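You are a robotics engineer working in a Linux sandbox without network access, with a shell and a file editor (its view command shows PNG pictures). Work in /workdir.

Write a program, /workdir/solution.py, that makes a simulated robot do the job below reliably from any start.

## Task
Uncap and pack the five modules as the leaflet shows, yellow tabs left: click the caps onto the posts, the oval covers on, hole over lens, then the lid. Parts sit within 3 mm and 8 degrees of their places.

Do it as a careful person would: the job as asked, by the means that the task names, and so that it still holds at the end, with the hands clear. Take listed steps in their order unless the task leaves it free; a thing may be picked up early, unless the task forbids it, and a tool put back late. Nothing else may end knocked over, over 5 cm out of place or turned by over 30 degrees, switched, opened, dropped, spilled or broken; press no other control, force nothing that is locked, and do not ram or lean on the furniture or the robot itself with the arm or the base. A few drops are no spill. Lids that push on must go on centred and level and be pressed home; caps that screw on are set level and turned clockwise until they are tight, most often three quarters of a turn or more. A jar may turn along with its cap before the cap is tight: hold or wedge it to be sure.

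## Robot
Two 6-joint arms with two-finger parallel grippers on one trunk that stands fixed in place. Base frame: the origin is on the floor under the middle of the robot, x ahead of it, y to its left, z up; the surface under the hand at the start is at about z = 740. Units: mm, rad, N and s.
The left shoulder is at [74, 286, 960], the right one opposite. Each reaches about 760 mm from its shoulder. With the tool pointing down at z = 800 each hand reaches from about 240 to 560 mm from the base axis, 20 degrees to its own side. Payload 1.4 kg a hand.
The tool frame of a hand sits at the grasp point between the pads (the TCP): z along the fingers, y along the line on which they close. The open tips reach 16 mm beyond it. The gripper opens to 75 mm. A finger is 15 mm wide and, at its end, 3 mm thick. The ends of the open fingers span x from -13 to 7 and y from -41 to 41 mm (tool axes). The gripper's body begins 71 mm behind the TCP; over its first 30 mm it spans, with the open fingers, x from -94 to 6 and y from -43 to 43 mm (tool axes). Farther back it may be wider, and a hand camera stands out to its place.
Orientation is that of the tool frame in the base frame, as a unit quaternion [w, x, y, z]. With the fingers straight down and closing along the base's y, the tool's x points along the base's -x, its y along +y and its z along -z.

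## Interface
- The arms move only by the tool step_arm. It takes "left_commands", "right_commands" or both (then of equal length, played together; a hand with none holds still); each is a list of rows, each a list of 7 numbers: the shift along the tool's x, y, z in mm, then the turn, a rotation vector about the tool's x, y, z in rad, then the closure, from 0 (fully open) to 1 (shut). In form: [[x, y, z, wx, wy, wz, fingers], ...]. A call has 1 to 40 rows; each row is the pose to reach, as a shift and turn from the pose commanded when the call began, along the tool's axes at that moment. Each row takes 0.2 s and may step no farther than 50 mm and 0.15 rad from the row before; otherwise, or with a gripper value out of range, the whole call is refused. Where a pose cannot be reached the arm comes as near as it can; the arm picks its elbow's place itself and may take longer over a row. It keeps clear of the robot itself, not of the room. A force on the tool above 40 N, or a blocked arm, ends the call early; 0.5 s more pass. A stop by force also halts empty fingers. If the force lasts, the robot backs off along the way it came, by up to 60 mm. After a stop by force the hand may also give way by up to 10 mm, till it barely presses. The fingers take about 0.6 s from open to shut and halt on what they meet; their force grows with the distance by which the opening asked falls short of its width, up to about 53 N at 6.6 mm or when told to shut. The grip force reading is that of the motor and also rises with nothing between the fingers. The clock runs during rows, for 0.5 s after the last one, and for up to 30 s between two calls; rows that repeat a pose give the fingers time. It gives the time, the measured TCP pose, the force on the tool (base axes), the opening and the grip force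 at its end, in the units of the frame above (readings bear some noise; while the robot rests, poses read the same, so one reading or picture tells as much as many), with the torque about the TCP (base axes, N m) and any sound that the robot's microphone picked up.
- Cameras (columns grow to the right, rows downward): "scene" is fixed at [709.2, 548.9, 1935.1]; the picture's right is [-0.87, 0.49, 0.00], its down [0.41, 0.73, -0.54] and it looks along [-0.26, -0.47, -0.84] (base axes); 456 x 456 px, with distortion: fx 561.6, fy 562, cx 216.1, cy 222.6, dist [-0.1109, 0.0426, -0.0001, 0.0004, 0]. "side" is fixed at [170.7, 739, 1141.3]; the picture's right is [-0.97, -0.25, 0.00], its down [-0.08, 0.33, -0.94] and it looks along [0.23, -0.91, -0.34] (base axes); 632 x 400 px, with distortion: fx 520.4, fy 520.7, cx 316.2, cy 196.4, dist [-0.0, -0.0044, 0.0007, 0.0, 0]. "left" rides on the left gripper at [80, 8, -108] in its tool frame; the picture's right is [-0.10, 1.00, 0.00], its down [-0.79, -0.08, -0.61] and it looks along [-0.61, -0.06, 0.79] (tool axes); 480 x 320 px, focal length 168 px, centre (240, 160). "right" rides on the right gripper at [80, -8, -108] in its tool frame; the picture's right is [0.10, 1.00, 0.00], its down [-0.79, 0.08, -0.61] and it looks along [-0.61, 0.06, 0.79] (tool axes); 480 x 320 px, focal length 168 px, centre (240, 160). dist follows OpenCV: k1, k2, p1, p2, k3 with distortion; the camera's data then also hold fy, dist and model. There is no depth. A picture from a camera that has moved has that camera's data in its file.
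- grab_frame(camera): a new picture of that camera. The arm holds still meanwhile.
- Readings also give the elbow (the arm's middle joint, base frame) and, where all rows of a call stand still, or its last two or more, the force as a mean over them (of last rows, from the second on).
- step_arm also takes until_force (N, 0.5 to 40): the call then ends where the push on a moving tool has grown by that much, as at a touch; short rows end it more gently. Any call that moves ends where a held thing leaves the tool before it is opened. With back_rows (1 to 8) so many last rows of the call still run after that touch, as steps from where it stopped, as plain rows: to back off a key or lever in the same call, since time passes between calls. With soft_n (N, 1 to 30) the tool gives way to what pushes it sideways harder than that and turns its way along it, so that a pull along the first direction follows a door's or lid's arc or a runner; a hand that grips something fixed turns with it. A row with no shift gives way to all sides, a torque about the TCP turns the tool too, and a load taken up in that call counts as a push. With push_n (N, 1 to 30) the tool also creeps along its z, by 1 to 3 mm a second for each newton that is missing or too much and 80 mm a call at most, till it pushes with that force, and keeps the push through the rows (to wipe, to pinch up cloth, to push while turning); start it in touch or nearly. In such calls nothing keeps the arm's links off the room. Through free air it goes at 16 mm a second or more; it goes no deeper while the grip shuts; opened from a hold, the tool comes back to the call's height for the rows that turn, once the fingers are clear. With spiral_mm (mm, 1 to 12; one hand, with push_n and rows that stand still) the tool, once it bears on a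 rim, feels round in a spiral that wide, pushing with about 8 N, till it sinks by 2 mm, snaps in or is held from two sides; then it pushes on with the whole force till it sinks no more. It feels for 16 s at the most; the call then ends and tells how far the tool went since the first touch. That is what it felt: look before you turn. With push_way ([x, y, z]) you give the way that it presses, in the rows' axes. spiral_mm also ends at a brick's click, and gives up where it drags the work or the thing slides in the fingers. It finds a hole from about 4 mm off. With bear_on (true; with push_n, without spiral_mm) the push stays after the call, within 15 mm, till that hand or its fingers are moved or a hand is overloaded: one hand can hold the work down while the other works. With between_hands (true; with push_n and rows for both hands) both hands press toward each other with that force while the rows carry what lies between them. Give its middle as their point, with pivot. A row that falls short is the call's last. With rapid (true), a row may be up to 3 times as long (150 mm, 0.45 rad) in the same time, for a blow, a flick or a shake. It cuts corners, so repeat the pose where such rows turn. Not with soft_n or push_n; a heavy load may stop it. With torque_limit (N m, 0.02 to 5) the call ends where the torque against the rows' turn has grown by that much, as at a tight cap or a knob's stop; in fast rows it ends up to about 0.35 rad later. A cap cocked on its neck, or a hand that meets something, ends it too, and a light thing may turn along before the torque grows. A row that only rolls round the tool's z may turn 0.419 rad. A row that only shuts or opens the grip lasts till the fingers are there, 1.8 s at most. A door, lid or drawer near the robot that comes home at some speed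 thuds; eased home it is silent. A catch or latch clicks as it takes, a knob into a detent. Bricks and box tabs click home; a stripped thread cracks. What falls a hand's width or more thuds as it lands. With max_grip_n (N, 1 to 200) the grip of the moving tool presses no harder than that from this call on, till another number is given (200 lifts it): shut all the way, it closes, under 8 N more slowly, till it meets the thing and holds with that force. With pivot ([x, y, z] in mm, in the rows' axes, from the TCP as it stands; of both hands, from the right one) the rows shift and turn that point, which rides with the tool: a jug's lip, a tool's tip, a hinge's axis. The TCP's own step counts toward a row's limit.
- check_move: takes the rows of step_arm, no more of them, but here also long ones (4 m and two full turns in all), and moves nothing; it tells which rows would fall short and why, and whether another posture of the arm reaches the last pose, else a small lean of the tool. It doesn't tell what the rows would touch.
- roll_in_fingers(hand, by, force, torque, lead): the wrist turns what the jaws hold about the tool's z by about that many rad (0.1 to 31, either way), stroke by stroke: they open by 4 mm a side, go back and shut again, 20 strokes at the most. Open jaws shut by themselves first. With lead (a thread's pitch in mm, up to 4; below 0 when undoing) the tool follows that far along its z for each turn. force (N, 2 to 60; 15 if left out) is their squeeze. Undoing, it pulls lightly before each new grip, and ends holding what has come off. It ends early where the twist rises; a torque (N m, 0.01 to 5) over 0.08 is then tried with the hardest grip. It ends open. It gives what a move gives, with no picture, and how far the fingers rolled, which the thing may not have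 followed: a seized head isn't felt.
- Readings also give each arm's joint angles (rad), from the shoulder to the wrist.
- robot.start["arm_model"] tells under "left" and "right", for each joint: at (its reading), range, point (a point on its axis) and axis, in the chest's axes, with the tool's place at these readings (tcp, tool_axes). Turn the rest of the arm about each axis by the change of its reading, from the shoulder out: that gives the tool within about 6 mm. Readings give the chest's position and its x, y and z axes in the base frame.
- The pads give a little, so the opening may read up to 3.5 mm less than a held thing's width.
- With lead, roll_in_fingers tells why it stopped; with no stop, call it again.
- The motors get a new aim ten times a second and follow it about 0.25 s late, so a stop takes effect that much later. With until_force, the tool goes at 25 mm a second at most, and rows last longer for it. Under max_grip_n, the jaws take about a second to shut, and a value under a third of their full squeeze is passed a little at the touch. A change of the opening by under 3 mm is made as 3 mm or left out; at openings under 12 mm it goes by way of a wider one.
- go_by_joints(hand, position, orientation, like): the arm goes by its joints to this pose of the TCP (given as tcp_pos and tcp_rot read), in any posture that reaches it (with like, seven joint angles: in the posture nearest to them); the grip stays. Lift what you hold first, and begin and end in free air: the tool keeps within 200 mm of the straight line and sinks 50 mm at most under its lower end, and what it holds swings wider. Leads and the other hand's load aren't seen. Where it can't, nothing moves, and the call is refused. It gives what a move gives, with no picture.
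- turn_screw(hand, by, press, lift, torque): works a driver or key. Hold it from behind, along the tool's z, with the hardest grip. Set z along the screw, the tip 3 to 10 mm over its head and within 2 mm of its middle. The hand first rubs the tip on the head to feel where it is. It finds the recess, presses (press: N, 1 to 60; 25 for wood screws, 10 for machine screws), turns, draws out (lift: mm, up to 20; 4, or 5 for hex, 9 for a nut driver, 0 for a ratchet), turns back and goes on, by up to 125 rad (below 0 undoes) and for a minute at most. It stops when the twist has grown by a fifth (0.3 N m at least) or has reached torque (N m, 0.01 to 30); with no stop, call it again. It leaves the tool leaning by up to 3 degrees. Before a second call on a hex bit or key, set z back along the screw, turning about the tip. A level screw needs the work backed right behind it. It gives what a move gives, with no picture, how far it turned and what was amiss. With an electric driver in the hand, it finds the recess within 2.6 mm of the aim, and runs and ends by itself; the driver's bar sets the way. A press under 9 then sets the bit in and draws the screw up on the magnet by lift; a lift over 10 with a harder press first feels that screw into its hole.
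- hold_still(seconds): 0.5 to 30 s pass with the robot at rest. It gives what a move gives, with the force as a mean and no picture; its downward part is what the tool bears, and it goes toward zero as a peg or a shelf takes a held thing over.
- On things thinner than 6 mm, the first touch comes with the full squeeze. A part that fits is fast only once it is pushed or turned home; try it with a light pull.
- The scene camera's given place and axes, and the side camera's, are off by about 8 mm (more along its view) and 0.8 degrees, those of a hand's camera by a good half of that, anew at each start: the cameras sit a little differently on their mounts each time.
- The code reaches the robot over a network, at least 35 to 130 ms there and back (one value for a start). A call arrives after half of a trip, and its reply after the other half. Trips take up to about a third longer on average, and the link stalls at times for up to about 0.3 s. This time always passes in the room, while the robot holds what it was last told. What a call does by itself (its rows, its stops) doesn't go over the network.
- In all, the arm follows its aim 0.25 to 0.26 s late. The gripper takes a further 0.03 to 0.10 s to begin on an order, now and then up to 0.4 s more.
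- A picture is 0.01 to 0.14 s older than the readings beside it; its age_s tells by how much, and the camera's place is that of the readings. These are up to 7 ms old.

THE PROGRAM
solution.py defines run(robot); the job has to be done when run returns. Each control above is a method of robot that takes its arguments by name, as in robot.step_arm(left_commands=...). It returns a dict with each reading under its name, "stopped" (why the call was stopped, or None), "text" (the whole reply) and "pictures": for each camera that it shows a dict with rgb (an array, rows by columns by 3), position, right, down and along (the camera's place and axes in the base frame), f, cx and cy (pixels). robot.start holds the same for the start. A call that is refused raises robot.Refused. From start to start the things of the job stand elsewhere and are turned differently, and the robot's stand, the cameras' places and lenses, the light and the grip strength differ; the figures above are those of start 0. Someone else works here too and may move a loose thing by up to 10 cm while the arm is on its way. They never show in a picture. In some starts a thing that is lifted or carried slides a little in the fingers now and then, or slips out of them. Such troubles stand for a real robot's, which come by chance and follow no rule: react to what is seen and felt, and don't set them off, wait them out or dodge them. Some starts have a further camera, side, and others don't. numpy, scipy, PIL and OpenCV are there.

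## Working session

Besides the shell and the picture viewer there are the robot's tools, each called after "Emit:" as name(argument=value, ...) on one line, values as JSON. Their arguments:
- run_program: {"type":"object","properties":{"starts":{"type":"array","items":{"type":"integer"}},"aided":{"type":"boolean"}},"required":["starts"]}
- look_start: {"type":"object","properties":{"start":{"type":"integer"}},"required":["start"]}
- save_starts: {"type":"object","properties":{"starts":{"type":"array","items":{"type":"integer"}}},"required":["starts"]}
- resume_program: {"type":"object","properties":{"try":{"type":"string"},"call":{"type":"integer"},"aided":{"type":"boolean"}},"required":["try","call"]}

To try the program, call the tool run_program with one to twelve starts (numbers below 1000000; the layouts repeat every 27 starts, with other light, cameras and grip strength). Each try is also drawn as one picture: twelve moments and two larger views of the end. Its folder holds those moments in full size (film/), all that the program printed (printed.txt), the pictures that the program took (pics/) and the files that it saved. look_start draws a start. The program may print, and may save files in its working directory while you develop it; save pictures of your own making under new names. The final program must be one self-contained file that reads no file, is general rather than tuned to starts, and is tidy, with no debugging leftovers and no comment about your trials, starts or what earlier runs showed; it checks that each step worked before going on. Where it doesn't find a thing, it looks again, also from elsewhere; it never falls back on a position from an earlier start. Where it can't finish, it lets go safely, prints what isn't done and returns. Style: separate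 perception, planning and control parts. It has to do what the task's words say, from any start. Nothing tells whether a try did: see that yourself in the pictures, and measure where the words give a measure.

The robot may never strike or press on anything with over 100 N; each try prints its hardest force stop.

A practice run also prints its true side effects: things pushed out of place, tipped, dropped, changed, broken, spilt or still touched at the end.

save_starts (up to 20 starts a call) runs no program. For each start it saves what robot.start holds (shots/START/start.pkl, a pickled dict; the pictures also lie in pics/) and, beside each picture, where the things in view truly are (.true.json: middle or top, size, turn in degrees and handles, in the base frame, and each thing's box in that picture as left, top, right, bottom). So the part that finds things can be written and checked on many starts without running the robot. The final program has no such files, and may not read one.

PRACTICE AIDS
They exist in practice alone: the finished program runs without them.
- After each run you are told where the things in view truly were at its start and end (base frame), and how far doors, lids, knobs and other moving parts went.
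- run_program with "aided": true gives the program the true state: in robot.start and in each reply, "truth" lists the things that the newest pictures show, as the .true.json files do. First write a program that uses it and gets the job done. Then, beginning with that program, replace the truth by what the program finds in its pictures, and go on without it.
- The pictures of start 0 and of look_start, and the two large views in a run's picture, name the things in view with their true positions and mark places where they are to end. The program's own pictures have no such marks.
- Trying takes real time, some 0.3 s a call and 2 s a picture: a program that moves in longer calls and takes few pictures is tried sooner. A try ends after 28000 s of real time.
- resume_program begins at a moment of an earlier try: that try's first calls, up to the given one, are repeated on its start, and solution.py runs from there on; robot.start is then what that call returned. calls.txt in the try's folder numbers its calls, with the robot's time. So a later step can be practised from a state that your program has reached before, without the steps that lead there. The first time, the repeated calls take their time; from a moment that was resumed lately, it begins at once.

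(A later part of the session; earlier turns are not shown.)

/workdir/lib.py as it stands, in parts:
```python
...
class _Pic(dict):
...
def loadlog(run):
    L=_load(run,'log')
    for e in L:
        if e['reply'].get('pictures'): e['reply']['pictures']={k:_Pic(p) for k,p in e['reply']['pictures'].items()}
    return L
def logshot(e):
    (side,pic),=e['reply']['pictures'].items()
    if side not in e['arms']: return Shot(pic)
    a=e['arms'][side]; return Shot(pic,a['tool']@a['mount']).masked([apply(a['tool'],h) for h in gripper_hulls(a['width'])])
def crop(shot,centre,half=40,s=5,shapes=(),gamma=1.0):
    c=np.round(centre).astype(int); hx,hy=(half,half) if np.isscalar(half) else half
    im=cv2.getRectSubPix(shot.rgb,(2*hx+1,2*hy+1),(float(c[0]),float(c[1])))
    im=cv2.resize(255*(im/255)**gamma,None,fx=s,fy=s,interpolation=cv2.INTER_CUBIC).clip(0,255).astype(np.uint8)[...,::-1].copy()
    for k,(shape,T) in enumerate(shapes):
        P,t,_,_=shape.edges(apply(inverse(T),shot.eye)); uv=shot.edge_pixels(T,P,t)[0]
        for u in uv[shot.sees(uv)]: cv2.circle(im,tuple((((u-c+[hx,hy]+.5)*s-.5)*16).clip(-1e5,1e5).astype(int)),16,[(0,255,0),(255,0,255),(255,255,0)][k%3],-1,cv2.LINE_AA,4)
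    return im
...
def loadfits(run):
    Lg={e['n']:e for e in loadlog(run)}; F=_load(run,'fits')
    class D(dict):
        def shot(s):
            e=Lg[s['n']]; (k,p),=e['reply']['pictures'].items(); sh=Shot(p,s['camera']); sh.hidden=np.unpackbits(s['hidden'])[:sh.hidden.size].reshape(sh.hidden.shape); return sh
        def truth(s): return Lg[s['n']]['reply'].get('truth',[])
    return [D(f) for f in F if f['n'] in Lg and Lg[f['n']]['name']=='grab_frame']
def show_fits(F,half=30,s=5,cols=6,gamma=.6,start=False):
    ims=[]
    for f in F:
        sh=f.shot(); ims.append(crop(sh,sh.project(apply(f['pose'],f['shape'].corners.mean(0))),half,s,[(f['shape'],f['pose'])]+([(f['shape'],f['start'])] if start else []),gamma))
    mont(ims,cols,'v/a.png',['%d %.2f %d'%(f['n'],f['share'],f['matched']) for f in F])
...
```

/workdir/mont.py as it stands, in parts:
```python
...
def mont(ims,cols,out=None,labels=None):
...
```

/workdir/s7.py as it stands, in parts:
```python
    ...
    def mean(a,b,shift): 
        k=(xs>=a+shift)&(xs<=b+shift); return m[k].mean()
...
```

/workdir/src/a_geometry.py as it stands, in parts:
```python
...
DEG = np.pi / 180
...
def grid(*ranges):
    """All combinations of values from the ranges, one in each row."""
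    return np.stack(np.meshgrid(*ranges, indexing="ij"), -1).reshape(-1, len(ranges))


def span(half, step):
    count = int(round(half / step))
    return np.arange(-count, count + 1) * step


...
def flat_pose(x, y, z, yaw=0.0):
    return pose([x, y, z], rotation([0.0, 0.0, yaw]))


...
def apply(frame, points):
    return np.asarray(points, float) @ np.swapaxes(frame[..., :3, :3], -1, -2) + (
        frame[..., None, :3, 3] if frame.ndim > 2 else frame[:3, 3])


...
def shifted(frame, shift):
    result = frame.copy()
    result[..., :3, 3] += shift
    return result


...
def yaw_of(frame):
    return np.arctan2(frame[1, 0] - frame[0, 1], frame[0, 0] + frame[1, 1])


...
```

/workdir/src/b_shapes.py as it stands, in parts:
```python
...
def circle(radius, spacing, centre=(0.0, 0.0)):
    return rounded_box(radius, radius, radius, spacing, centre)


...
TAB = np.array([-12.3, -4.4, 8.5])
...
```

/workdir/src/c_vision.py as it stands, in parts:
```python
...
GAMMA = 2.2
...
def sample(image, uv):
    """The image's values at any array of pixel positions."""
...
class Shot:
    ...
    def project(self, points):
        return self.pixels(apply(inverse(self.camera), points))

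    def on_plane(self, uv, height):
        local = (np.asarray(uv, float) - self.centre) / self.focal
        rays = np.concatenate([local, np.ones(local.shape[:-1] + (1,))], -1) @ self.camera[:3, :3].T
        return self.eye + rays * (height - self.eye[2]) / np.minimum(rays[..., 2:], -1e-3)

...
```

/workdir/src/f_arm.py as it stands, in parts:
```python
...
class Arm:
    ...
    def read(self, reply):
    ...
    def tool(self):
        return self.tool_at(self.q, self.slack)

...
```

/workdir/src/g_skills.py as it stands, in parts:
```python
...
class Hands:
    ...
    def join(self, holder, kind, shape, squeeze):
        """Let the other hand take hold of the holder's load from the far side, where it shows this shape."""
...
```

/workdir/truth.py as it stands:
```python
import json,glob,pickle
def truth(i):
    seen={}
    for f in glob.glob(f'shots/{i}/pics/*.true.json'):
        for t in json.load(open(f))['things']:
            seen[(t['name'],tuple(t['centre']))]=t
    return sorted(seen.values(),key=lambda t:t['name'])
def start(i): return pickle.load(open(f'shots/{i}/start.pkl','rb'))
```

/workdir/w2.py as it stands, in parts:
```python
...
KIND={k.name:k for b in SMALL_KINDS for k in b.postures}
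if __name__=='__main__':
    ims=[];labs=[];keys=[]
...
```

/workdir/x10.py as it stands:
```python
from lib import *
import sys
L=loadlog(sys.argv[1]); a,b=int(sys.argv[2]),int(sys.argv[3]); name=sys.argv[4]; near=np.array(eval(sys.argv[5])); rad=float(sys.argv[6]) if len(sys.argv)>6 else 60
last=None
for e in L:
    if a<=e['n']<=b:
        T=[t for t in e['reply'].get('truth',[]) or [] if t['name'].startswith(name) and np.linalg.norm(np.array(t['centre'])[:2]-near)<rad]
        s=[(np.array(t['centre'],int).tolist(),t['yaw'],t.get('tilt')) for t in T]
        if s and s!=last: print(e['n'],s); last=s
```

View /workdir/v/a.png

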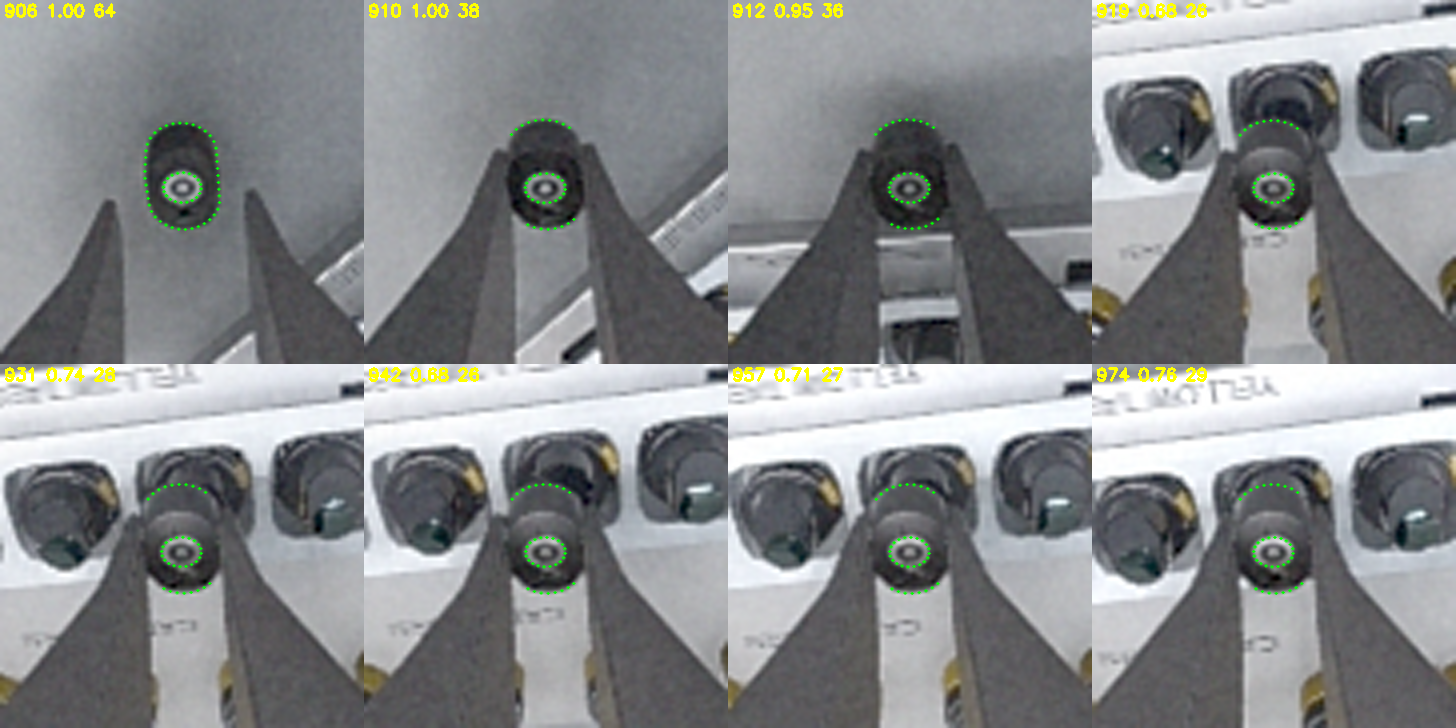

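```bash
cd /workdir && cat > x12.py <<'E'
from lib import *
import re,sys,os
rows=[]
for run in sorted(os.listdir('runs')):
    if run[:3] not in sys.argv[1:]: continue
    txt=open(f'runs/{run}/dev.txt').read().split('\n')
    L={e['n']:e for e in loadlog(run)}
    for i,l in enumerate(txt):
        if 'DIP cover [0. 0.]' in l:
            j=next(k for k in range(i,0,-1) if txt[k].startswith('checkpoint'))
            n=int(txt[j].split()[1]); job,v=pickle.load(open(f'runs/{run}/ck{n}.pkl','rb'))
            if 'goal' not in v: continue
            arm=getattr(job,v['arm']); cov=arm.tool@arm.load_pose
            below=min((t for t in job.scene.things if t.kind.name=='module' and t.seat is not None),key=lambda t:np.linalg.norm(t.place-v['goal'][:3,3]))
            T=L[n]['reply']['truth']
            c,m=(min((t for t in T if t['name'].startswith(name)),key=lambda t:np.linalg.norm(t['centre']-below.place-[0,0,20]),default=None) for name in('oval','sample'))
            if not c or not m: continue
            ec=apply(cov,[0,0,5.15])-c['centre']; em=apply(below.pose,[0,0,10])-m['centre']
            k=next((k for k in range(i,len(txt)) if 'DOWN cover' in txt[k] or 'TROUBLE' in txt[k]))
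            nd=sum('DIP' in t for t in txt[i:k])
            eye=(arm.tool@arm.mount)[:3,3]-below.place
            print(run[-3:],n,v['arm'][0],'dips',nd,'ec',ec.round(1),'em',em[:2].round(1),'rel',(ec-em)[:2].round(1),'eyaw %.0f'%((yaw_of(below.pose)/DEG-m['yaw'])),'eye',eye.round(0))
            rows.append((run,n,v['arm']))
pickle.dump(rows,open('dips.pkl','wb'))
E
python x12.py 056 055 | awk '{print}' | sort -k3,3 -s | cut -c1-130
```

```text
564 1083 l dips 7 ec [1.3 0.9 0.5] em [-1.8 -1.2] rel [3.  2.1] eyaw -2 eye [-89.  11. 145.]
564 1129 l dips 6 ec [1.6 0.3 0.5] em [-2.8 -2. ] rel [4.4 2.3] eyaw -2 eye [-87.  11. 146.]
566 1097 l dips 6 ec [0.1 1.4 0.8] em [-0.1  0.5] rel [0.2 0.9] eyaw -1 eye [-102.   15.  135.]
566 1118 l dips 5 ec [-0.   1.   0.7] em [-0.8  0. ] rel [0.7 0.9] eyaw -2 eye [-102.   14.  135.]
566 1611 l dips 5 ec [ 0.1  0.3 -0.9] em [-1.   0.6] rel [ 1.1 -0.3] eyaw -2 eye [-91.  13. 148.]
566 1645 l dips 4 ec [ 0.5  0.7 -0.8] em [-0.8  1. ] rel [ 1.3 -0.3] eyaw -2 eye [-91.  13. 148.]
569 1472 l dips 2 ec [ 1.5 -0.2  1.1] em [ 0.2 -1.1] rel [1.3 0.9] eyaw -1 eye [-74.  12. 150.]
569 1485 l dips 1 ec [1.4 0.6 0.8] em [ 0.3 -0.9] rel [1.  1.5] eyaw -2 eye [-73.  11. 152.]
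575 2306 l dips 1 ec [ 2.5  0.9 -0.3] em [2.1 0.4] rel [0.4 0.5] eyaw -1 eye [-98.   8. 126.]
575 2388 l dips 5 ec [ 2.5 -0.4  0.1] em [-2.4 -0.6] rel [4.9 0.2] eyaw -21 eye [-98.  49. 114.]
575 2408 l dips 4 ec [2.6 0.5 0.3] em [-2.6 -1.1] rel [5.2 1.6] eyaw -23 eye [-97.  49. 116.]
579 1033 l dips 1 ec [ 2.4 -0.1  0.4] em [1.1 0.2] rel [ 1.2 -0.3] eyaw -0 eye [-54.  10. 163.]
580 1027 l dips 1 ec [2.8 0.7 0.9] em [2.5 0.6] rel [0.4 0.1] eyaw -1 eye [-94.   4. 144.]
580 1086 l dips 1 ec [2.5 0.3 0.3] em [2.8 1. ] rel [-0.4 -0.8] eyaw -0 eye [-91.   0. 146.]
587 924 l dips 2 ec [ 2.  -0.6  0.1] em [ 0.3 -0.7] rel [1.6 0.1] eyaw -3 eye [-69.  15. 157.]
587 941 l dips 1 ec [ 1.5 -0.5  0.7] em [ 0.3 -0.8] rel [1.2 0.3] eyaw -3 eye [-67.  14. 158.]
587 1017 l dips 10 ec [ 2.   0.2 -0.5] em [ 0.4 -0.9] rel [1.5 1.1] eyaw -0 eye [-73.  15. 154.]
587 1028 l dips 9 ec [ 2.   0.  -0.2] em [ 0.2 -0.8] rel [1.9 0.8] eyaw -1 eye [-71.  13. 157.]
587 1329 l dips 1 ec [ 2.8 -0.2 -0.3] em [ 1.2 -0.2] rel [ 1.5 -0.1] eyaw -1 eye [-86.  15. 148.]
587 1368 l dips 5 ec [ 1.9  0.1 -1.1] em [0.7 0.3] rel [ 1.2 -0.2] eyaw 1 eye [-72.   6. 156.]
587 1387 l dips 4 ec [ 2.7 -0.4 -1. ] em [0.3 0.2] rel [ 2.4 -0.6] eyaw 1 eye [-70.   4. 158.]
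590 931 l dips 10 ec [ 2.6 -0.5  0.2] em [-2.1 -1.8] rel [4.8 1.3] eyaw -2 eye [-81.  10. 161.]
590 972 l dips 9 ec [ 1.3 -0.8 -0.7] em [-0.2 -1.5] rel [1.5 0.7] eyaw -2 eye [-78.   8. 163.]
590 1286 l dips 6 ec [ 2.4 -0.9 -0.4] em [ 0.  -0.7] rel [ 2.3 -0.3] eyaw -1 eye [-60.  10. 174.]
590 1292 l dips 5 ec [ 2.3 -0.6 -0.4] em [ 0.5 -1.2] rel [1.8 0.6] eyaw -1 eye [-57.  10. 175.]
590 1443 l dips 7 ec [1.4 0.4 0.9] em [ 0.5 -1.2] rel [0.8 1.6] eyaw -0 eye [-76.  -2. 165.]
590 1466 l dips 6 ec [ 1.4 -0.5  0.9] em [ 0.2 -1.5] rel [1.2 0.9] eyaw -1 eye [-75.  -3. 164.]
590 1592 l dips 10 ec [ 2.8 -1.  -0.7] em [-1.9 -0.3] rel [ 4.6 -0.7] eyaw -0 eye [-92.   5. 157.]
590 1618 l dips 9 ec [ 2.5 -0.6 -0.7] em [-4.6 -3.5] rel [7.1 2.9] eyaw -0 eye [-91.   4. 158.]
590 1837 l dips 5 ec [ 2.9 -0.1 -1.1] em [ 0.3 -0.9] rel [2.5 0.8] eyaw -1 eye [-94.   6. 154.]
590 1877 l dips 4 ec [ 3.1  0.2 -0.6] em [-1.  -1.6] rel [4.1 1.8] eyaw -1 eye [-95.   5. 154.]
594 1207 l dips 1 ec [ 0.3 -0.8  1. ] em [ 1.6 -0.4] rel [-1.2 -0.4] eyaw 4 eye [-101.   -8.  133.]
602 1026 l dips 4 ec [-0.4  1.3  1.3] em [-0.8  1.2] rel [0.4 0.1] eyaw -1 eye [-108.   12.  133.]
602 1032 l dips 3 ec [-0.8  1.   0.7] em [-1.6  0.8] rel [0.8 0.2] eyaw 0 eye [-106.   12.  135.]
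602 1278 l dips 1 ec [-0.3  1.1  0.7] em [-1.1  0.3] rel [0.8 0.8] eyaw -1 eye [-115.   10.  119.]
564 760 r dips 2 ec [0.6 0.6 0.7] em [-0.   0.5] rel [0.7 0.1] eyaw 1 eye [-55.  -5. 164.]
564 801 r dips 1 ec [1.9 0.5 0.8] em [0.8 0.8] rel [ 1.1 -0.3] eyaw 3 eye [-54.  -5. 164.]
564 868 r dips 3 ec [0.6 1.4 1.2] em [0.4 1. ] rel [0.2 0.4] eyaw 2 eye [-60.   1. 159.]
564 898 r dips 2 ec [1.3 1.1 0.6] em [1.6 0.8] rel [-0.2  0.3] eyaw 2 eye [-61.   2. 159.]
564 982 r dips 1 ec [1.2 1.5 0.1] em [1.3 1.5] rel [-0.1 -0.1] eyaw 1 eye [-70. -10. 156.]
564 1312 r dips 5 ec [0.4 0.9 1.6] em [0.9 1.2] rel [-0.4 -0.4] eyaw 0 eye [-54.  -3. 163.]
564 1324 r dips 4 ec [0.4 1.  1.4] em [0.6 1.6] rel [-0.1 -0.7] eyaw 1 eye [-53.  -4. 163.]
565 815 r dips 1 ec [ 0.2 -0.8  1.2] em [-0.7 -1. ] rel [0.9 0.2] eyaw -2 eye [-53.  -2. 171.]
565 853 r dips 1 ec [ 1.1 -1.7  1.6] em [-0.2 -0.9] rel [ 1.3 -0.8] eyaw -1 eye [-52.  -3. 172.]
565 889 r dips 1 ec [ 0.1 -0.6  1.1] em [-0.6 -0.9] rel [0.7 0.3] eyaw -1 eye [-49.  10. 169.]
565 965 r dips 7 ec [ 2.7 -1.4 -0.2] em [ 0.9 -2. ] rel [1.8 0.6] eyaw -1 eye [-68.   0. 166.]
565 971 r dips 6 ec [ 2.4 -0.9  0.2] em [ 1.3 -1. ] rel [1.1 0.1] eyaw -1 eye [-69.  -1. 166.]
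566 1001 r dips 2 ec [ 0.4  1.7 -0.1] em [-0.6  1.1] rel [1.  0.6] eyaw -2 eye [-103.   -8.  130.]
566 1009 r dips 1 ec [ 0.7  1.  -0. ] em [-0.1  0.8] rel [0.8 0.2] eyaw -2 eye [-104.   -8.  128.]
566 1229 r dips 1 ec [0.1 0.3 0. ] em [-0.1  0.8] rel [ 0.2 -0.5] eyaw -1 eye [-115.  -11.  112.]
566 1291 r dips 8 ec [-0.1  0.5  0.5] em [0.1 0.8] rel [-0.2 -0.2] eyaw -1 eye [-92. -12. 143.]
566 1316 r dips 7 ec [-0.3  0.6  1.2] em [0.5 0.5] rel [-0.8  0.1] eyaw -1 eye [-91. -11. 145.]
567 897 r dips 1 ec [-0.3 -1.6 -0.6] em [-0.8 -2.3] rel [0.5 0.7] eyaw -1 eye [-57.  -4. 173.]
567 941 r dips 1 ec [ 0.4 -1.5  0.5] em [-0.7 -1.3] rel [ 1.1 -0.2] eyaw -1 eye [-63.  -3. 168.]
567 1025 r dips 2 ec [-0.1 -1.1 -0.7] em [-1.3 -2.5] rel [1.2 1.4] eyaw -2 eye [-81.  -0. 159.]
567 1036 r dips 1 ec [-0.4 -0.9  0.1] em [-1.8 -2.2] rel [1.4 1.3] eyaw -3 eye [-75.  -1. 162.]
567 1110 r dips 1 ec [-0.2 -1.5  0. ] em [-0.7 -1.8] rel [0.5 0.3] eyaw -1 eye [-79.  -3. 160.]
567 1220 r dips 1 ec [-0.8 -2.3 -0. ] em [-0.5 -2.3] rel [-0.4  0. ] eyaw -1 eye [-98.  -6. 146.]
568 910 r dips 1 ec [ 2.2 -0.1  0.4] em [ 1.5 -0.1] rel [ 0.7 -0. ] eyaw -1 eye [-51.  -6. 158.]
568 953 r dips 1 ec [1.5 0.5 2. ] em [ 1.3 -0.4] rel [0.2 0.8] eyaw 0 eye [-53.  -6. 159.]
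568 1001 r dips 1 ec [ 2.2 -0.3  0.3] em [ 1.2 -0.3] rel [ 1.  -0.1] eyaw 0 eye [-49. -10. 164.]
568 1098 r dips 1 ec [1.7 0.6 0.9] em [ 1.1 -0.9] rel [0.6 1.5] eyaw -2 eye [-71.  -9. 148.]
568 1186 r dips 2 ec [1.8 0.2 0.4] em [ 1.8 -0.2] rel [-0.   0.5] eyaw -1 eye [-70.  -3. 151.]
568 1221 r dips 1 ec [2.4 0.1 0.1] em [ 1.  -0.2] rel [1.4 0.3] eyaw -1 eye [-69.  -3. 152.]
569 911 r dips 2 ec [ 1.6 -0.2 -0.7] em [ 0.6 -0.3] rel [1.  0.1] eyaw -1 eye [-68.  -7. 160.]
569 933 r dips 1 ec [ 1.3  0.8 -0.4] em [ 0.5 -0.2] rel [0.8 1. ] eyaw -1 eye [-68.  -7. 158.]
569 972 r dips 6 ec [-0.2  0.5  0.6] em [-2.5 -0.6] rel [2.3 1.1] eyaw -22 eye [-68.  25. 156.]
569 976 r dips 5 ec [0.4 0.4 1.8] em [-2.  -1.6] rel [2.4 2. ] eyaw -21 eye [-66.  25. 157.]
569 1363 r dips 1 ec [1.2 0.6 0.3] em [0.7 0.3] rel [0.5 0.3] eyaw -0 eye [-70.  -4. 157.]
569 1403 r dips 1 ec [ 2.   0.6 -0.1] em [ 0.8 -0. ] rel [1.2 0.6] eyaw -1 eye [-90.  -6. 145.]
569 1531 r dips 2 ec [0.7 0.3 1.6] em [ 1.2 -0.5] rel [-0.5  0.8] eyaw -0 eye [-98. -12. 135.]
569 1545 r dips 1 ec [0.7 0.4 1.1] em [0.9 0.6] rel [-0.1 -0.1] eyaw 1 eye [-97. -11. 134.]
575 1725 r dips 10 ec [ 6.   1.  -0.7] em [1.5 0.4] rel [4.5 0.6] eyaw -1 eye [-142.  -17.  100.]
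575 1739 r dips 9 ec [ 5.5  1.3 -0.9] em [3.  0.4] rel [2.4 0.9] eyaw -1 eye [-141.  -17.   99.]
575 1937 r dips 7 ec [ 0.4 -0.1  0.7] em [1.8 0.4] rel [-1.4 -0.5] eyaw 0 eye [-137.  -18.   92.]
575 1955 r dips 6 ec [-0.  -0.   1.7] em [1.7 0.5] rel [-1.8 -0.6] eyaw -1 eye [-137.  -19.   94.]
575 2513 r dips 1 ec [ 2.6 -0.2  0.3] em [2.9 0.9] rel [-0.2 -1.1] eyaw -1 eye [-148.  -15.   72.]
579 757 r dips 1 ec [1.  0.1 0.9] em [ 1.5 -0.2] rel [-0.4  0.3] eyaw -2 eye [-96.  -4. 121.]
579 810 r dips 8 ec [0.  0.1 1.2] em [2.  0.2] rel [-2.  -0.1] eyaw -0 eye [-106.   -3.  109.]
579 844 r dips 7 ec [ 0.2 -0.   1.4] em [ 1.5 -0.7] rel [-1.3  0.6] eyaw 1 eye [-105.   -2.  109.]
579 1096 r dips 1 ec [ 2.5  0.3 -0. ] em [2.  0.4] rel [ 0.5 -0.2] eyaw 1 eye [-109.   -1.  111.]
579 1153 r dips 1 ec [1.9 0.3 0.3] em [2.7 0.3] rel [-0.8 -0. ] eyaw 4 eye [-116.   -6.   98.]
580 875 r dips 1 ec [3.7 1.6 1.1] em [3.2 0.7] rel [0.5 0.9] eyaw 1 eye [-103.   -8.  127.]
580 918 r dips 5 ec [ 4.4  1.2 -1. ] em [3.4 0.5] rel [1.  0.7] eyaw 1 eye [-124.   -2.   99.]
580 928 r dips 4 ec [ 4.8  0.6 -0.5] em [4.  0.9] rel [ 0.8 -0.4] eyaw 1 eye [-125.   -1.   99.]
580 1161 r dips 6 ec [ 6.1  0.9 -1.1] em [3.3 1.1] rel [ 2.8 -0.1] eyaw 1 eye [-115.   -6.  121.]
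580 1177 r dips 5 ec [ 5.4  0.5 -1. ] em [3.3 0.6] rel [ 2.  -0.1] eyaw 1 eye [-113.   -5.  122.]
587 804 r dips 1 ec [0.9 0.4 0.7] em [ 0.6 -0.1] rel [0.3 0.5] eyaw -1 eye [-79.  -5. 141.]
587 857 r dips 1 ec [ 1.8 -0.5  0.2] em [ 0.7 -1. ] rel [1.1 0.5] eyaw -0 eye [-65.  -3. 148.]
590 810 r dips 1 ec [ 1.5 -0.1  0.7] em [ 0.8 -0.5] rel [0.6 0.5] eyaw -0 eye [-91.  -6. 143.]
590 849 r dips 2 ec [ 2.7 -1.  -0.5] em [ 2.1 -0.9] rel [ 0.6 -0.1] eyaw 1 eye [-90.  -7. 144.]
590 866 r dips 1 ec [ 2.9 -0.1 -1. ] em [ 1.7 -1.1] rel [1.2 0.9] eyaw -0 eye [-87.  -5. 147.]
592 875 r dips 1 ec [ 1.  -0.8  1.3] em [ 0.5 -0.9] rel [0.5 0.1] eyaw -0 eye [-57.  -7. 171.]
592 920 r dips 3 ec [ 0.9 -1.1  0.1] em [ 0.7 -1. ] rel [ 0.2 -0.1] eyaw -0 eye [-57.  -7. 172.]
592 937 r dips 2 ec [ 1.7 -1.8 -0.1] em [-0.2 -1.3] rel [ 1.9 -0.5] eyaw -5 eye [-55.  -5. 174.]
592 1024 r dips 1 ec [ 1.5 -0.6  0.9] em [ 0.5 -1.9] rel [1.  1.3] eyaw -2 eye [-54.  -7. 173.]
592 1102 r dips 1 ec [ 1.2 -1.5  0.4] em [ 0.1 -1.4] rel [ 1.1 -0.2] eyaw -1 eye [-56.  -4. 171.]
592 1156 r dips 1 ec [ 2.  -1.3  0.5] em [ 0.6 -1.4] rel [1.4 0.1] eyaw -0 eye [-60.  -3. 172.]
592 1193 r dips 1 ec [ 1.7 -1.3  0.9] em [ 1.3 -1.1] rel [ 0.3 -0.2] eyaw -1 eye [-53.  -2. 173.]
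594 909 r dips 1 ec [ 0.3 -0.3 -0.5] em [-0.3 -0.2] rel [ 0.6 -0. ] eyaw -1 eye [-56.   2. 171.]
594 978 r dips 2 ec [ 0.9 -0.5 -0.2] em [-1.  -1.4] rel [1.9 0.9] eyaw 1 eye [-58.  -3. 170.]
594 1003 r dips 1 ec [ 1.7 -0.2 -0.5] em [ 0.4 -1.5] rel [1.3 1.3] eyaw 1 eye [-52.  -2. 172.]
594 1054 r dips 1 ec [ 0.7 -1.  -0.2] em [-0.4 -1.5] rel [1.2 0.4] eyaw -1 eye [-76.  -2. 159.]
594 1123 r dips 1 ec [ 1.6 -0.5 -0.6] em [ 0.2 -1.1] rel [1.4 0.6] eyaw 0 eye [-77.  -4. 161.]
595 923 r dips 1 ec [ 1.2 -1.1  0.9] em [ 0.5 -0.5] rel [ 0.7 -0.6] eyaw -0 eye [-54.  -3. 168.]
595 988 r dips 1 ec [-0.3 -1.5  0.6] em [ 0.3 -0.9] rel [-0.5 -0.6] eyaw -0 eye [-56.  -5. 169.]
595 1035 r dips 1 ec [ 1.   0.4 -0.1] em [ 0.5 -0.3] rel [0.5 0.7] eyaw 1 eye [-54.  -5. 169.]
595 1128 r dips 1 ec [ 0.1 -0.3  1.3] em [-0.1 -1.1] rel [0.2 0.8] eyaw -1 eye [-75.  -3. 158.]
595 1245 r dips 1 ec [0.5 0.  0. ] em [ 0.2 -0.6] rel [0.3 0.6] eyaw -0 eye [-52.  -7. 168.]
602 1199 r dips 1 ec [-3.1  1.3  0. ] em [-3.   0.3] rel [-0.1  1. ] eyaw -3 eye [-117.    2.   86.]
604 867 r dips 1 ec [ 0.5 -1.6 -0.5] em [-0.4 -1.6] rel [ 0.9 -0.1] eyaw -2 eye [-87.  -3. 136.]
604 935 r dips 1 ec [ 0.4 -1.5  0.3] em [-0.8 -1.5] rel [ 1.1 -0. ] eyaw -3 eye [-84.  -3. 138.]
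604 1009 r dips 1 ec [ 0.9 -1.7 -0.1] em [-0.3 -1.8] rel [1.2 0.1] eyaw -2 eye [-87.  -6. 134.]
604 1067 r dips 1 ec [ 1.  -1.3  0.5] em [ 0.3 -1.9] rel [0.7 0.6] eyaw -1 eye [-98.  -7. 125.]
604 1142 r dips 1 ec [ 1.5 -1.3  0. ] em [ 1.1 -1.8] rel [0.4 0.5] eyaw -1 eye [-108.   -4.  111.]
```

```bash
cd /workdir && cat > x13.py <<'E'
from lib import *
import sys,os
# collect aim views of covers: shot, tracked pose, truth
rows=pickle.load(open('dips.pkl','rb')); out=[]; cur=None
for run,n,side in rows:
    if run!=cur: L={e['n']:e for e in loadlog(run)}; cur=run
    job,v=pickle.load(open(f'runs/{run}/ck{n}.pkl','rb')); arm=getattr(job,side)
    k=next(k for k in range(n,0,-1) if L[k]['name']=='grab_frame'); sh=logshot(L[k])
    below=min((t for t in job.scene.things if t.kind.name=='module' and t.seat is not None),key=lambda t:np.linalg.norm(t.place-v['goal'][:3,3]))
    T=L[k]['reply']['truth']; cov=L[k]['arms'][side]['tool']@arm.load_pose
    c,m=(min((t for t in T if t['name'].startswith(name)),key=lambda t:np.linalg.norm(t['centre']-below.place-[0,0,20])) for name in('oval','sample'))
    out.append(dict(run=run,n=k,side=side,shot=sh,below=below.pose,cov=cov,c=c,m=m,goal=v['goal']))
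pickle.dump(out,open('aims.pkl','wb'))
E
python x13.py && cat > x14.py <<'E'
from lib import *
import sys
A=pickle.load(open('aims.pkl','rb'))
def ec(a): return apply(a['cov'],[0,0,5.15])-a['c']['centre']
def em(a): return apply(a['below'],[0,0,10])-a['m']['centre']
sel=sorted(A,key=lambda a:-np.linalg.norm((ec(a)-em(a))[:2]))
sel=[a for a in sel if abs(yaw_of(a['below'])/DEG-a['m']['yaw'])<10]
ims=[];lab=[]
for a in sel[:12]+sel[60:66]:
    sh=a['shot']; c=sh.project(apply(a['below'],TAB)); s=6; h=22
    im=crop(sh,c,h,s); cc=np.round(c)
    true=flat_pose(*(np.array(a['m']['centre'][:2])+ec(a)[:2]-[.8,.3]),751,a['m']['yaw']*DEG)
    for p,col in((c,(0,0,255)),(sh.project(apply(true,TAB)),(0,255,0))): cv2.circle(im,tuple(((p-cc+h+.5)*s).astype(int)),3,col,-1)
    ims.append(im); lab.append('%s %d %s %s'%(a['run'][-3:],a['n'],a['side'][0],(ec(a)-em(a))[:2].round(1)))
mont(ims,6,'v/a.png',lab)
E
python x14.py
```

```text
(no output)
```

View /workdir/v/a.png

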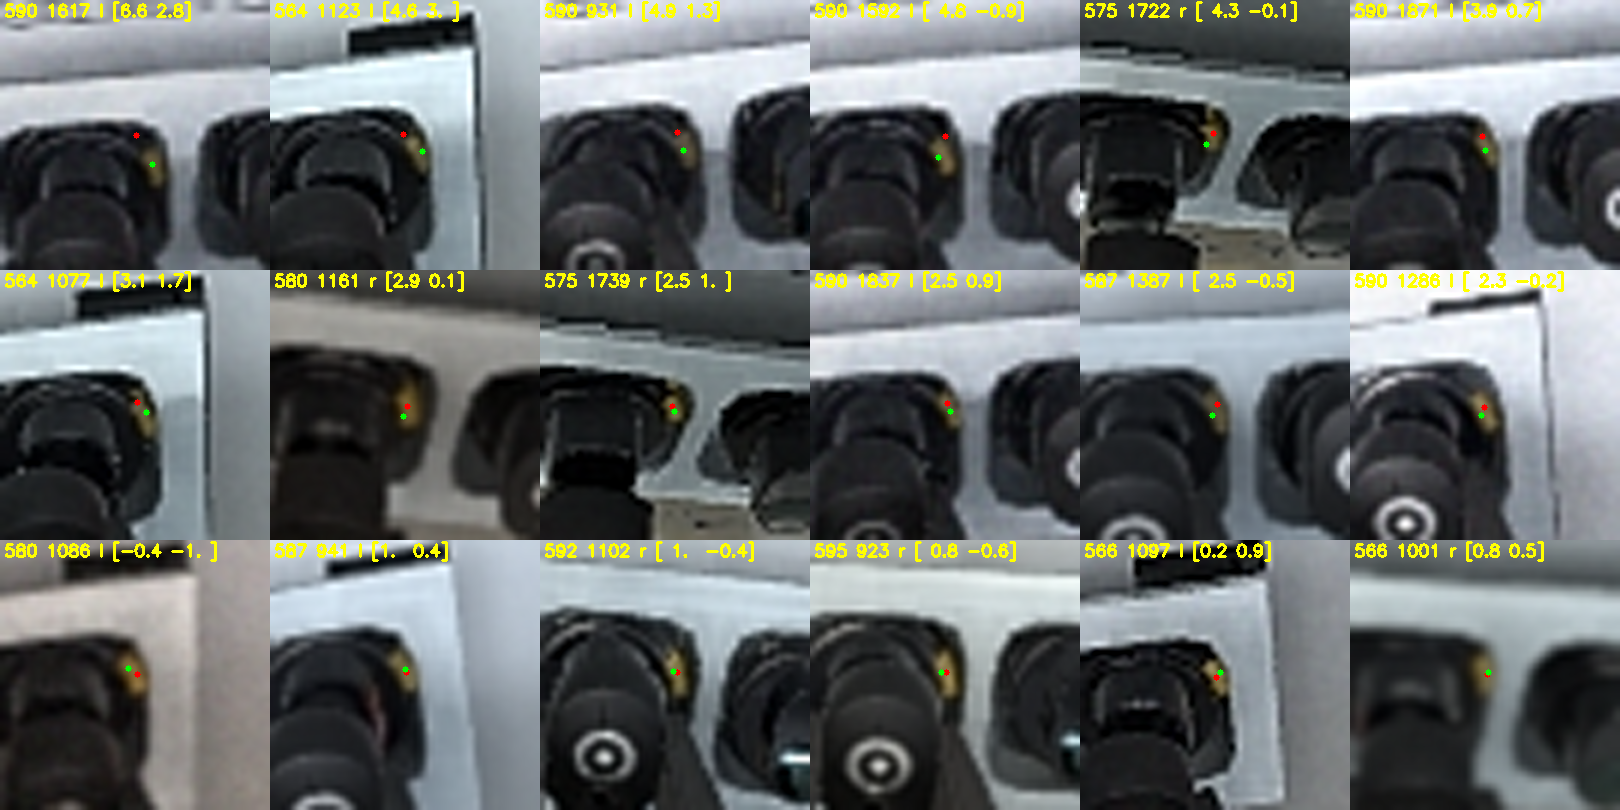

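```bash
cd /workdir && cat > x15.py <<'E'
from lib import *
A=pickle.load(open('aims.pkl','rb'))
def ec(a): return apply(a['cov'],[0,0,5.15])-a['c']['centre']
A=[a for a in A if abs(yaw_of(a['below'])/DEG-a['m']['yaw'])<10]
def new(shot,frame,k=0.15,rad=5.0,lo=0.25,hi=0.35):
    point = apply(frame, TAB); steps=grid(span(8, 0.4), span(8, 0.4))
    uv = shot.project(point) + steps * shot.focal / np.linalg.norm(shot.eye - point)
    red, green, blue = (np.maximum(sample(shot.rgb, uv), 1).T / 255) ** GAMMA
    yellow = red + green - (1+k)*blue * np.median((red + green) / blue)
    near=np.linalg.norm(steps-steps[yellow.argmax()],axis=1)<rad
    weights = np.clip(yellow / yellow.max() - lo, 0, hi)*near
    head = sample(shot.rgb, shot.project(apply(frame, grid([-3, 0, 3], [-5, 0, 5], [13, 18])))).mean(1)
    bright = np.percentile(red + green, 90)
    new.info=(yellow.max()/bright,np.count_nonzero(weights),2 * (np.median(head) / 255) ** GAMMA/bright)
    if yellow.max() < 0.11 * bright or not 20 < np.count_nonzero(weights) < 260 or 2 * (np.median(head) / 255) ** GAMMA > 0.16 * bright:
        return None
    return shifted(frame, shot.on_plane(weights @ uv / weights.sum(), point[2]) - point)
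def ev(f,name,**k):
    R=[];none=0;I=[]
    for a in A:
        true=flat_pose(*(np.array(a['m']['centre'][:2])+ec(a)[:2]),751,yaw_of(a['below']))
        fr=f(a['shot'],true,**k); I.append(getattr(f,'info',(0,0,0)))
        R.append([np.nan]*2 if fr is None else (true-fr)[:2,3])
    R=np.array(R); S=np.array([a['side']=='left' for a in A])
    print(name,k,'none',np.isnan(R[:,0]).sum(),'| L',np.nanmedian(R[S],0),np.nanstd(R[S],0),'| R',np.nanmedian(R[~S],0),np.nanstd(R[~S],0), np.percentile(I,[0,5,50,100],axis=0).T.round(2).tolist() if f is new and not k else '')
    return R
if __name__=='__main__':
    ev(track_tab,'old'); R=ev(new,'new')
    for k in (0,0.08,0.3): ev(new,'new',k=k)
    for rad in (4,6.5): ev(new,'new',rad=rad)
    ev(new,'new',lo=.15,hi=.3); ev(new,'new',lo=.35,hi=.3)
    X=np.array([[*((a['shot'].eye-a['below'][:3,3])[:2]/(a['shot'].eye-a['below'][:3,3])[2]),ec(a)[2],a['m']['yaw']-yaw_of(a['below'])/DEG,1] for a in A]); ok=~np.isnan(R[:,0])
    co=np.linalg.lstsq(X[ok],R[ok],rcond=None)[0]; print(co.T,(R[ok]-X[ok]@co).std(0))
E
python x15.py
```

```text
old {} none 4 | L [1.22 0.12] [1.03 0.68] | R [0.66 0.19] [0.99 0.53] 
new {} none 0 | L [1.05 0.35] [0.69 0.58] | R [0.63 0.22] [1.   0.54] [[0.12, 0.16, 0.34, 2.38], [48.0, 65.0, 102.0, 158.0], [0.0, 0.01, 0.03, 0.14]]
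new {'k': 0} none 0 | L [1.18 0.12] [1.24 0.87] | R [0.64 0.2 ] [1.05 0.54] 
new {'k': 0.08} none 0 | L [1.09 0.26] [0.69 0.59] | R [0.63 0.22] [1.01 0.54] 
new {'k': 0.3} none 1 | L [1.03 0.45] [0.69 0.58] | R [0.6  0.22] [0.99 0.54] 
new {'rad': 4} none 0 | L [1.05 0.35] [0.7  0.59] | R [0.72 0.21] [1.06 0.55] 
new {'rad': 6.5} none 0 | L [1.05 0.35] [0.69 0.58] | R [0.62 0.22] [0.99 0.54] 
new {'lo': 0.15, 'hi': 0.3} none 0 | L [1.01 0.3 ] [0.68 0.57] | R [0.62 0.2 ] [1.01 0.53] 
new {'lo': 0.35, 'hi': 0.3} none 0 | L [1.07 0.38] [0.71 0.6 ] | R [0.64 0.24] [1.01 0.55] 
[[ 0.82  1.46 -0.73  0.16  1.29]
 [ 0.11  1.79  0.01  0.05  0.35]] [0.63 0.53]
```

```bash
cd /workdir && python - <<'E'
from lib import *
for run,n in(('055_start564',921),('055_start566',1204),('055_start567',1050)):
    L={e['n']:e for e in loadlog(run)}; e=L[n-1]; side='left' if 'left_commands' in e['args'] else 'right'
    near=apply(e['arms'][side]['tool'],[0,0,10])[:2]; last=None; out=[]
    for k in range(n-12,max(L)+1):
        T=[t for t in L[k]['reply'].get('truth',[]) or [] if t['name'].startswith('sample') and np.linalg.norm(np.array(t['centre'])[:2]-near)<20]
        if T:
            s=(np.array(T[0]['centre'],int).tolist(),int(T[0]['yaw']))
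            if s!=last: out.append('%d%s'%(k,s)); last=s
    print(run,n,max(L),' '.join(out))
E
grep -n "DIP cover\|DOWN cover\|plan lid\|snap" runs/055_start564/dev.txt | tail -32 | cut -c1-60 | tr '\n' ';'; sed -n '/^def hook/,/^class/p' src/e_plan.py | head -20
```

```text
055_start564 921 1471 909([343, -87, 761], -101) 910([342, -88, 762], -103) 911([342, -88, 762], -104) 912([343, -87, 761], -94) 913([343, -88, 761], -93) 915([343, -89, 760], -93) 916([343, -89, 761], -93) 918([343, -88, 761], -94) 920([344, -88, 761], -94) 983([343, -88, 761], -94) 1243([343, -87, 761], -94) 1295([344, -87, 762], -94) 1297([346, -87, 761], -97) 1325([345, -87, 761], -97) 1466([346, -87, 761], -97)
055_start566 1204 1798 1192([447, 97, 764], -92) 1193([446, 98, 763], -92) 1195([443, 99, 762], -92) 1196([445, 98, 763], -92) 1198([443, 99, 762], -92) 1199([445, 98, 763], -92) 1200([445, 97, 763], -92) 1201([444, 98, 762], -92) 1203([444, 98, 761], -92) 1232([443, 98, 761], -92) 1241([443, 99, 761], -92) 1319([443, 98, 761], -92) 1413([443, 97, 761], -92) 1714([443, 98, 761], -92) 1752([443, 97, 761], -92) 1791([445, 97, 761], -95)
055_start567 1050 1264 1038([392, -120, 761], -95) 1039([394, -120, 761], -92) 1041([395, -120, 761], -92) 1042([395, -119, 760], -92) 1043([395, -119, 761], -92) 1045([396, -119, 765], -92) 1046([393, -120, 762], -92) 1047([393, -120, 763], -92) 1049([393, -120, 761], -92) 1119([394, -120, 761], -92) 1120([393, -120, 761], -92) 1223([395, -119, 761], -95) 1263([396, -119, 761], -95)
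538:    DIP cover [0. 0.] calls 21 [  0.2  -0.9  -2.8 -10.2 ;564:    DIP cover [0. 0.] calls 40 [ 0.6 -1.2 -4.  -9.8 -0.9;568:   # 808 step_arm None ['heard: snap'];573:    DOWN cover [ 2.1  0.6 -2.2  1.3 -0.8  0.9] -1.9 1;632:    DIP cover [0. 0.] calls 16 [  0.1  -0.2  -3.1 -10.3 ;655:    DIP cover [0. 0.] calls 29 [-1.7  1.6 -1.3 -9.7 -0.5;665:    DIP cover [ 1.6 -1.6] calls 10 [  1.2  -0.9  -4.  -1;668:   # 915 step_arm None ['heard: snap'];673:    DOWN cover [ 1.5 -0.4 -1.5  1.5 -0.4  0.9] -1.1 1;745:    DIP cover [0. 0.] calls 21 [ 1.  -1.2 -5.7 -9.6 -1. ;749:   # 989 step_arm None ['heard: snap'];754:    DOWN cover [ 1.8  0.2 -1.9  0.9 -0.8  0. ] -1.7 1;821:    DIP cover [0. 0.] calls 38 [ 0.4  0.7  1.1 -8.8  0.3;847:    DIP cover [0. 0.] calls 45 [ -0.   -0.5   1.3 -10.3 ;857:    DIP cover [ 1.6 -1.6] calls 5 [ 0.7  1.2  0.5 -9.4  ;884:    DIP cover [-1.6 -1.6] calls 38 [ 1.   1.   0.5 -9.1 ;909:    DIP cover [0.  1.6] calls 39 [  1.2  -0.6   0.7 -10.;922:    DIP cover [1.6 1.6] calls 8 [ -1.   -0.2  -2.7 -10. ;937:    DIP cover [-1.6  1.6] calls 12 [ -1.6  -2.1  -5.2 -1;940:   # 1248 step_arm None ['heard: snap'];945:    DOWN cover [ 0.5 -0.7 -1.2  0.7 -0.3  0. ] -1.1 1;999:    DIP cover [0. 0.] calls 12 [ 0.7 -1.6 -2.7 -9.7 -0.9;1013:    DIP cover [0. 0.] calls 11 [  1.7  -1.   -2.3 -10.3;1029:    DIP cover [ 1.6 -1.6] calls 21 [  0.9  -1.4  -3.6 -;1044:    DIP cover [-1.6 -1.6] calls 9 [-1.1  0.1  1.2 -9.7 ;1069:    DIP cover [0.  1.6] calls 29 [  2.1  -2.1  -4.2 -10;1072:   # 1395 step_arm None ['heard: snap'];1077:    DOWN cover [ 1.2 -0.4 -1.6  1.  -0.3  0.9] -1.4 1;1080:  plan lid right cost 6.5 final False lean 16 askew -0 ;1088:  plan lid right cost 5.6 final False lean 22 askew -0 ;1103:  plan lid right cost 0.2 final True lean 8 askew -0 op;1126:   # 1466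 step_arm None ['heard: snap'];def hook(kind, holds):
    """The tilt with which a load enters its seat: a cover leads with the end that is away from the camera."""
    angle = 9 * DEG * (kind is COVER) * np.sign(holds[..., 1, 0])
    return pose(axes=rotation(np.multiply.outer(angle, [1.0, 0, 0])))


def righting(grips):
    """The angle by which a toppled thing can be tipped back, till the hand or its camera comes too near the table."""
    across = np.abs(grips[..., 0, 1]) < 0.5
    return across * (np.where(grips[..., 0, 0] < 0, 49, 26) * DEG - np.arcsin(grips[..., 0, 2]))


class Grasps:
```

```bash
cd /workdir && grep -n "no free spot" runs/056_start590/dev.txt; sed -n 905,945p runs/056_start590/dev.txt | grep -v "plate \|checkpoint" | cut -c1-130; python x10.py 056_start590 1160 1260 oval "[470,-80]" 240 | cut -c1-200 | head -3;  python - <<'E'
from lib import *
F=[f for f in loadfits('056_start590') if 1158<=f['n']<=1200 and f['by']=='refine']
show_fits(F[:8],half=45,s=4,cols=4)
E
```

```text
926:TROUBLE there is no free spot for the cover
    stands [-0.34  1.93  1.13]
    1155 recognise cover [315.9  23.3 742.3] yaw 143 err [ 0.9 -0.7  2.4] yaw 2.3 front 8.44
  plan cover right cost 1.6 final False lean 30 askew -15 open 31.2 [315.  80. 740.]
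    1160 recognise cover [ 632. -240.  739.] yaw 152 err [-3.  -3.  -0.9] yaw -0.5 front 2.29
    1162 sight cover [ 632.1 -240.   738.2] yaw 152 err [-2.9 -3.  -1.7] yaw -0.3 front 3.25
    1164 sight cover [ 632.5 -240.   738.3] yaw 152 err [-2.4 -3.  -1.5] yaw -0.5 front 4.04
    hovering [-2.35 -1.2   9.59]
    arrived [-3.48 -0.68 -3.47]
    settled [-0.15  0.05 -0.31]
    closed 17.7 expected 19.2
    in hand 1 [-1.03 -0.09 -1.09] [ 0.63 -0.2  -5.84] askew -9.7
    1174 held cover [ 630.3 -239.3  762. ] yaw 146 err [-1.6 -1.2 -1.8] yaw -0.3 front 4.04
  deliver cover 2 cost 0.5 False
    stands [-0.83 -5.45  8.75]
    stands [-0.97 -4.08  9.52]
    stands [-3.22 -3.56  9.7 ]
    stands [-2.44 -3.45  8.73]

TROUBLE there is no free spot for the cover
    stands [-2.43 -2.96  8.42]
    stands [-4.47 -3.33  6.9 ]
    1222 recognise cover [ 310.6 -103.2  743.2] yaw 170 err [-0.4  0.7  3.4] yaw -0.1 front 5.63
  plan cover right cost 3.2 final False lean 30 askew 90 open 37.1 [275. 140. 740.]
    1224 recognise cover [ 526.3 -213.9  748.3] yaw -172 err [-1.7 -1.9  0.5] yaw -0.2 front 1.85
    1226 sight cover [ 526.3 -213.5  748.3] yaw -172 err [-1.7 -1.5  0.5] yaw -0.2 front 2.40
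    1228 sight cover [ 526.5 -213.4  748.2] yaw -173 err [-1.5 -1.4  0.4] yaw -0.7 front 2.70
    hovering [-1.8  -0.98 10.59]
    arrived [-0.6  -0.28 -0.5 ]
    settled [-0.6  -0.28 -0.5 ]
    closed 23.0 expected 25.1
    in hand 1 [ 0.19  0.02 -0.08] [-0.18 -0.92 -0.31] askew -89.5
    1233 held cover [ 527.4 -212.9  772.2] yaw -173 err [-1.5 -0.9  0.3] yaw -1.0 front 2.70
  deliver cover 2 cost 0.5 False
    stands [-1.31 -4.39  1.94]
    1243 recognise cover [273.3 136.2 742.9] yaw -101 err [ 0.3 -0.8  3. ] yaw -1.9 front 4.00
1160 [([528, -212, 753], -172.0, 0), ([395, -37, 768], -90.0, 0), ([635, -237, 745], 152.0, 0), ([393, -5, 768], -90.0, 0), ([315, 24, 745], 141.0, 0)]
1171 [([528, -212, 753], -172.0, 0), ([395, -37, 768], -90.0, 0), ([634, -238, 746], 146.0, 1), ([393, -5, 768], -90.0, 0), ([315, 24, 745], 141.0, 0)]
1173 [([528, -212, 753], -172.0, 0), ([395, -37, 768], -90.0, 0), ([632, -238, 769], 146.0, 1), ([393, -5, 768], -90.0, 0), ([315, 24, 745], 141.0, 0)]
```

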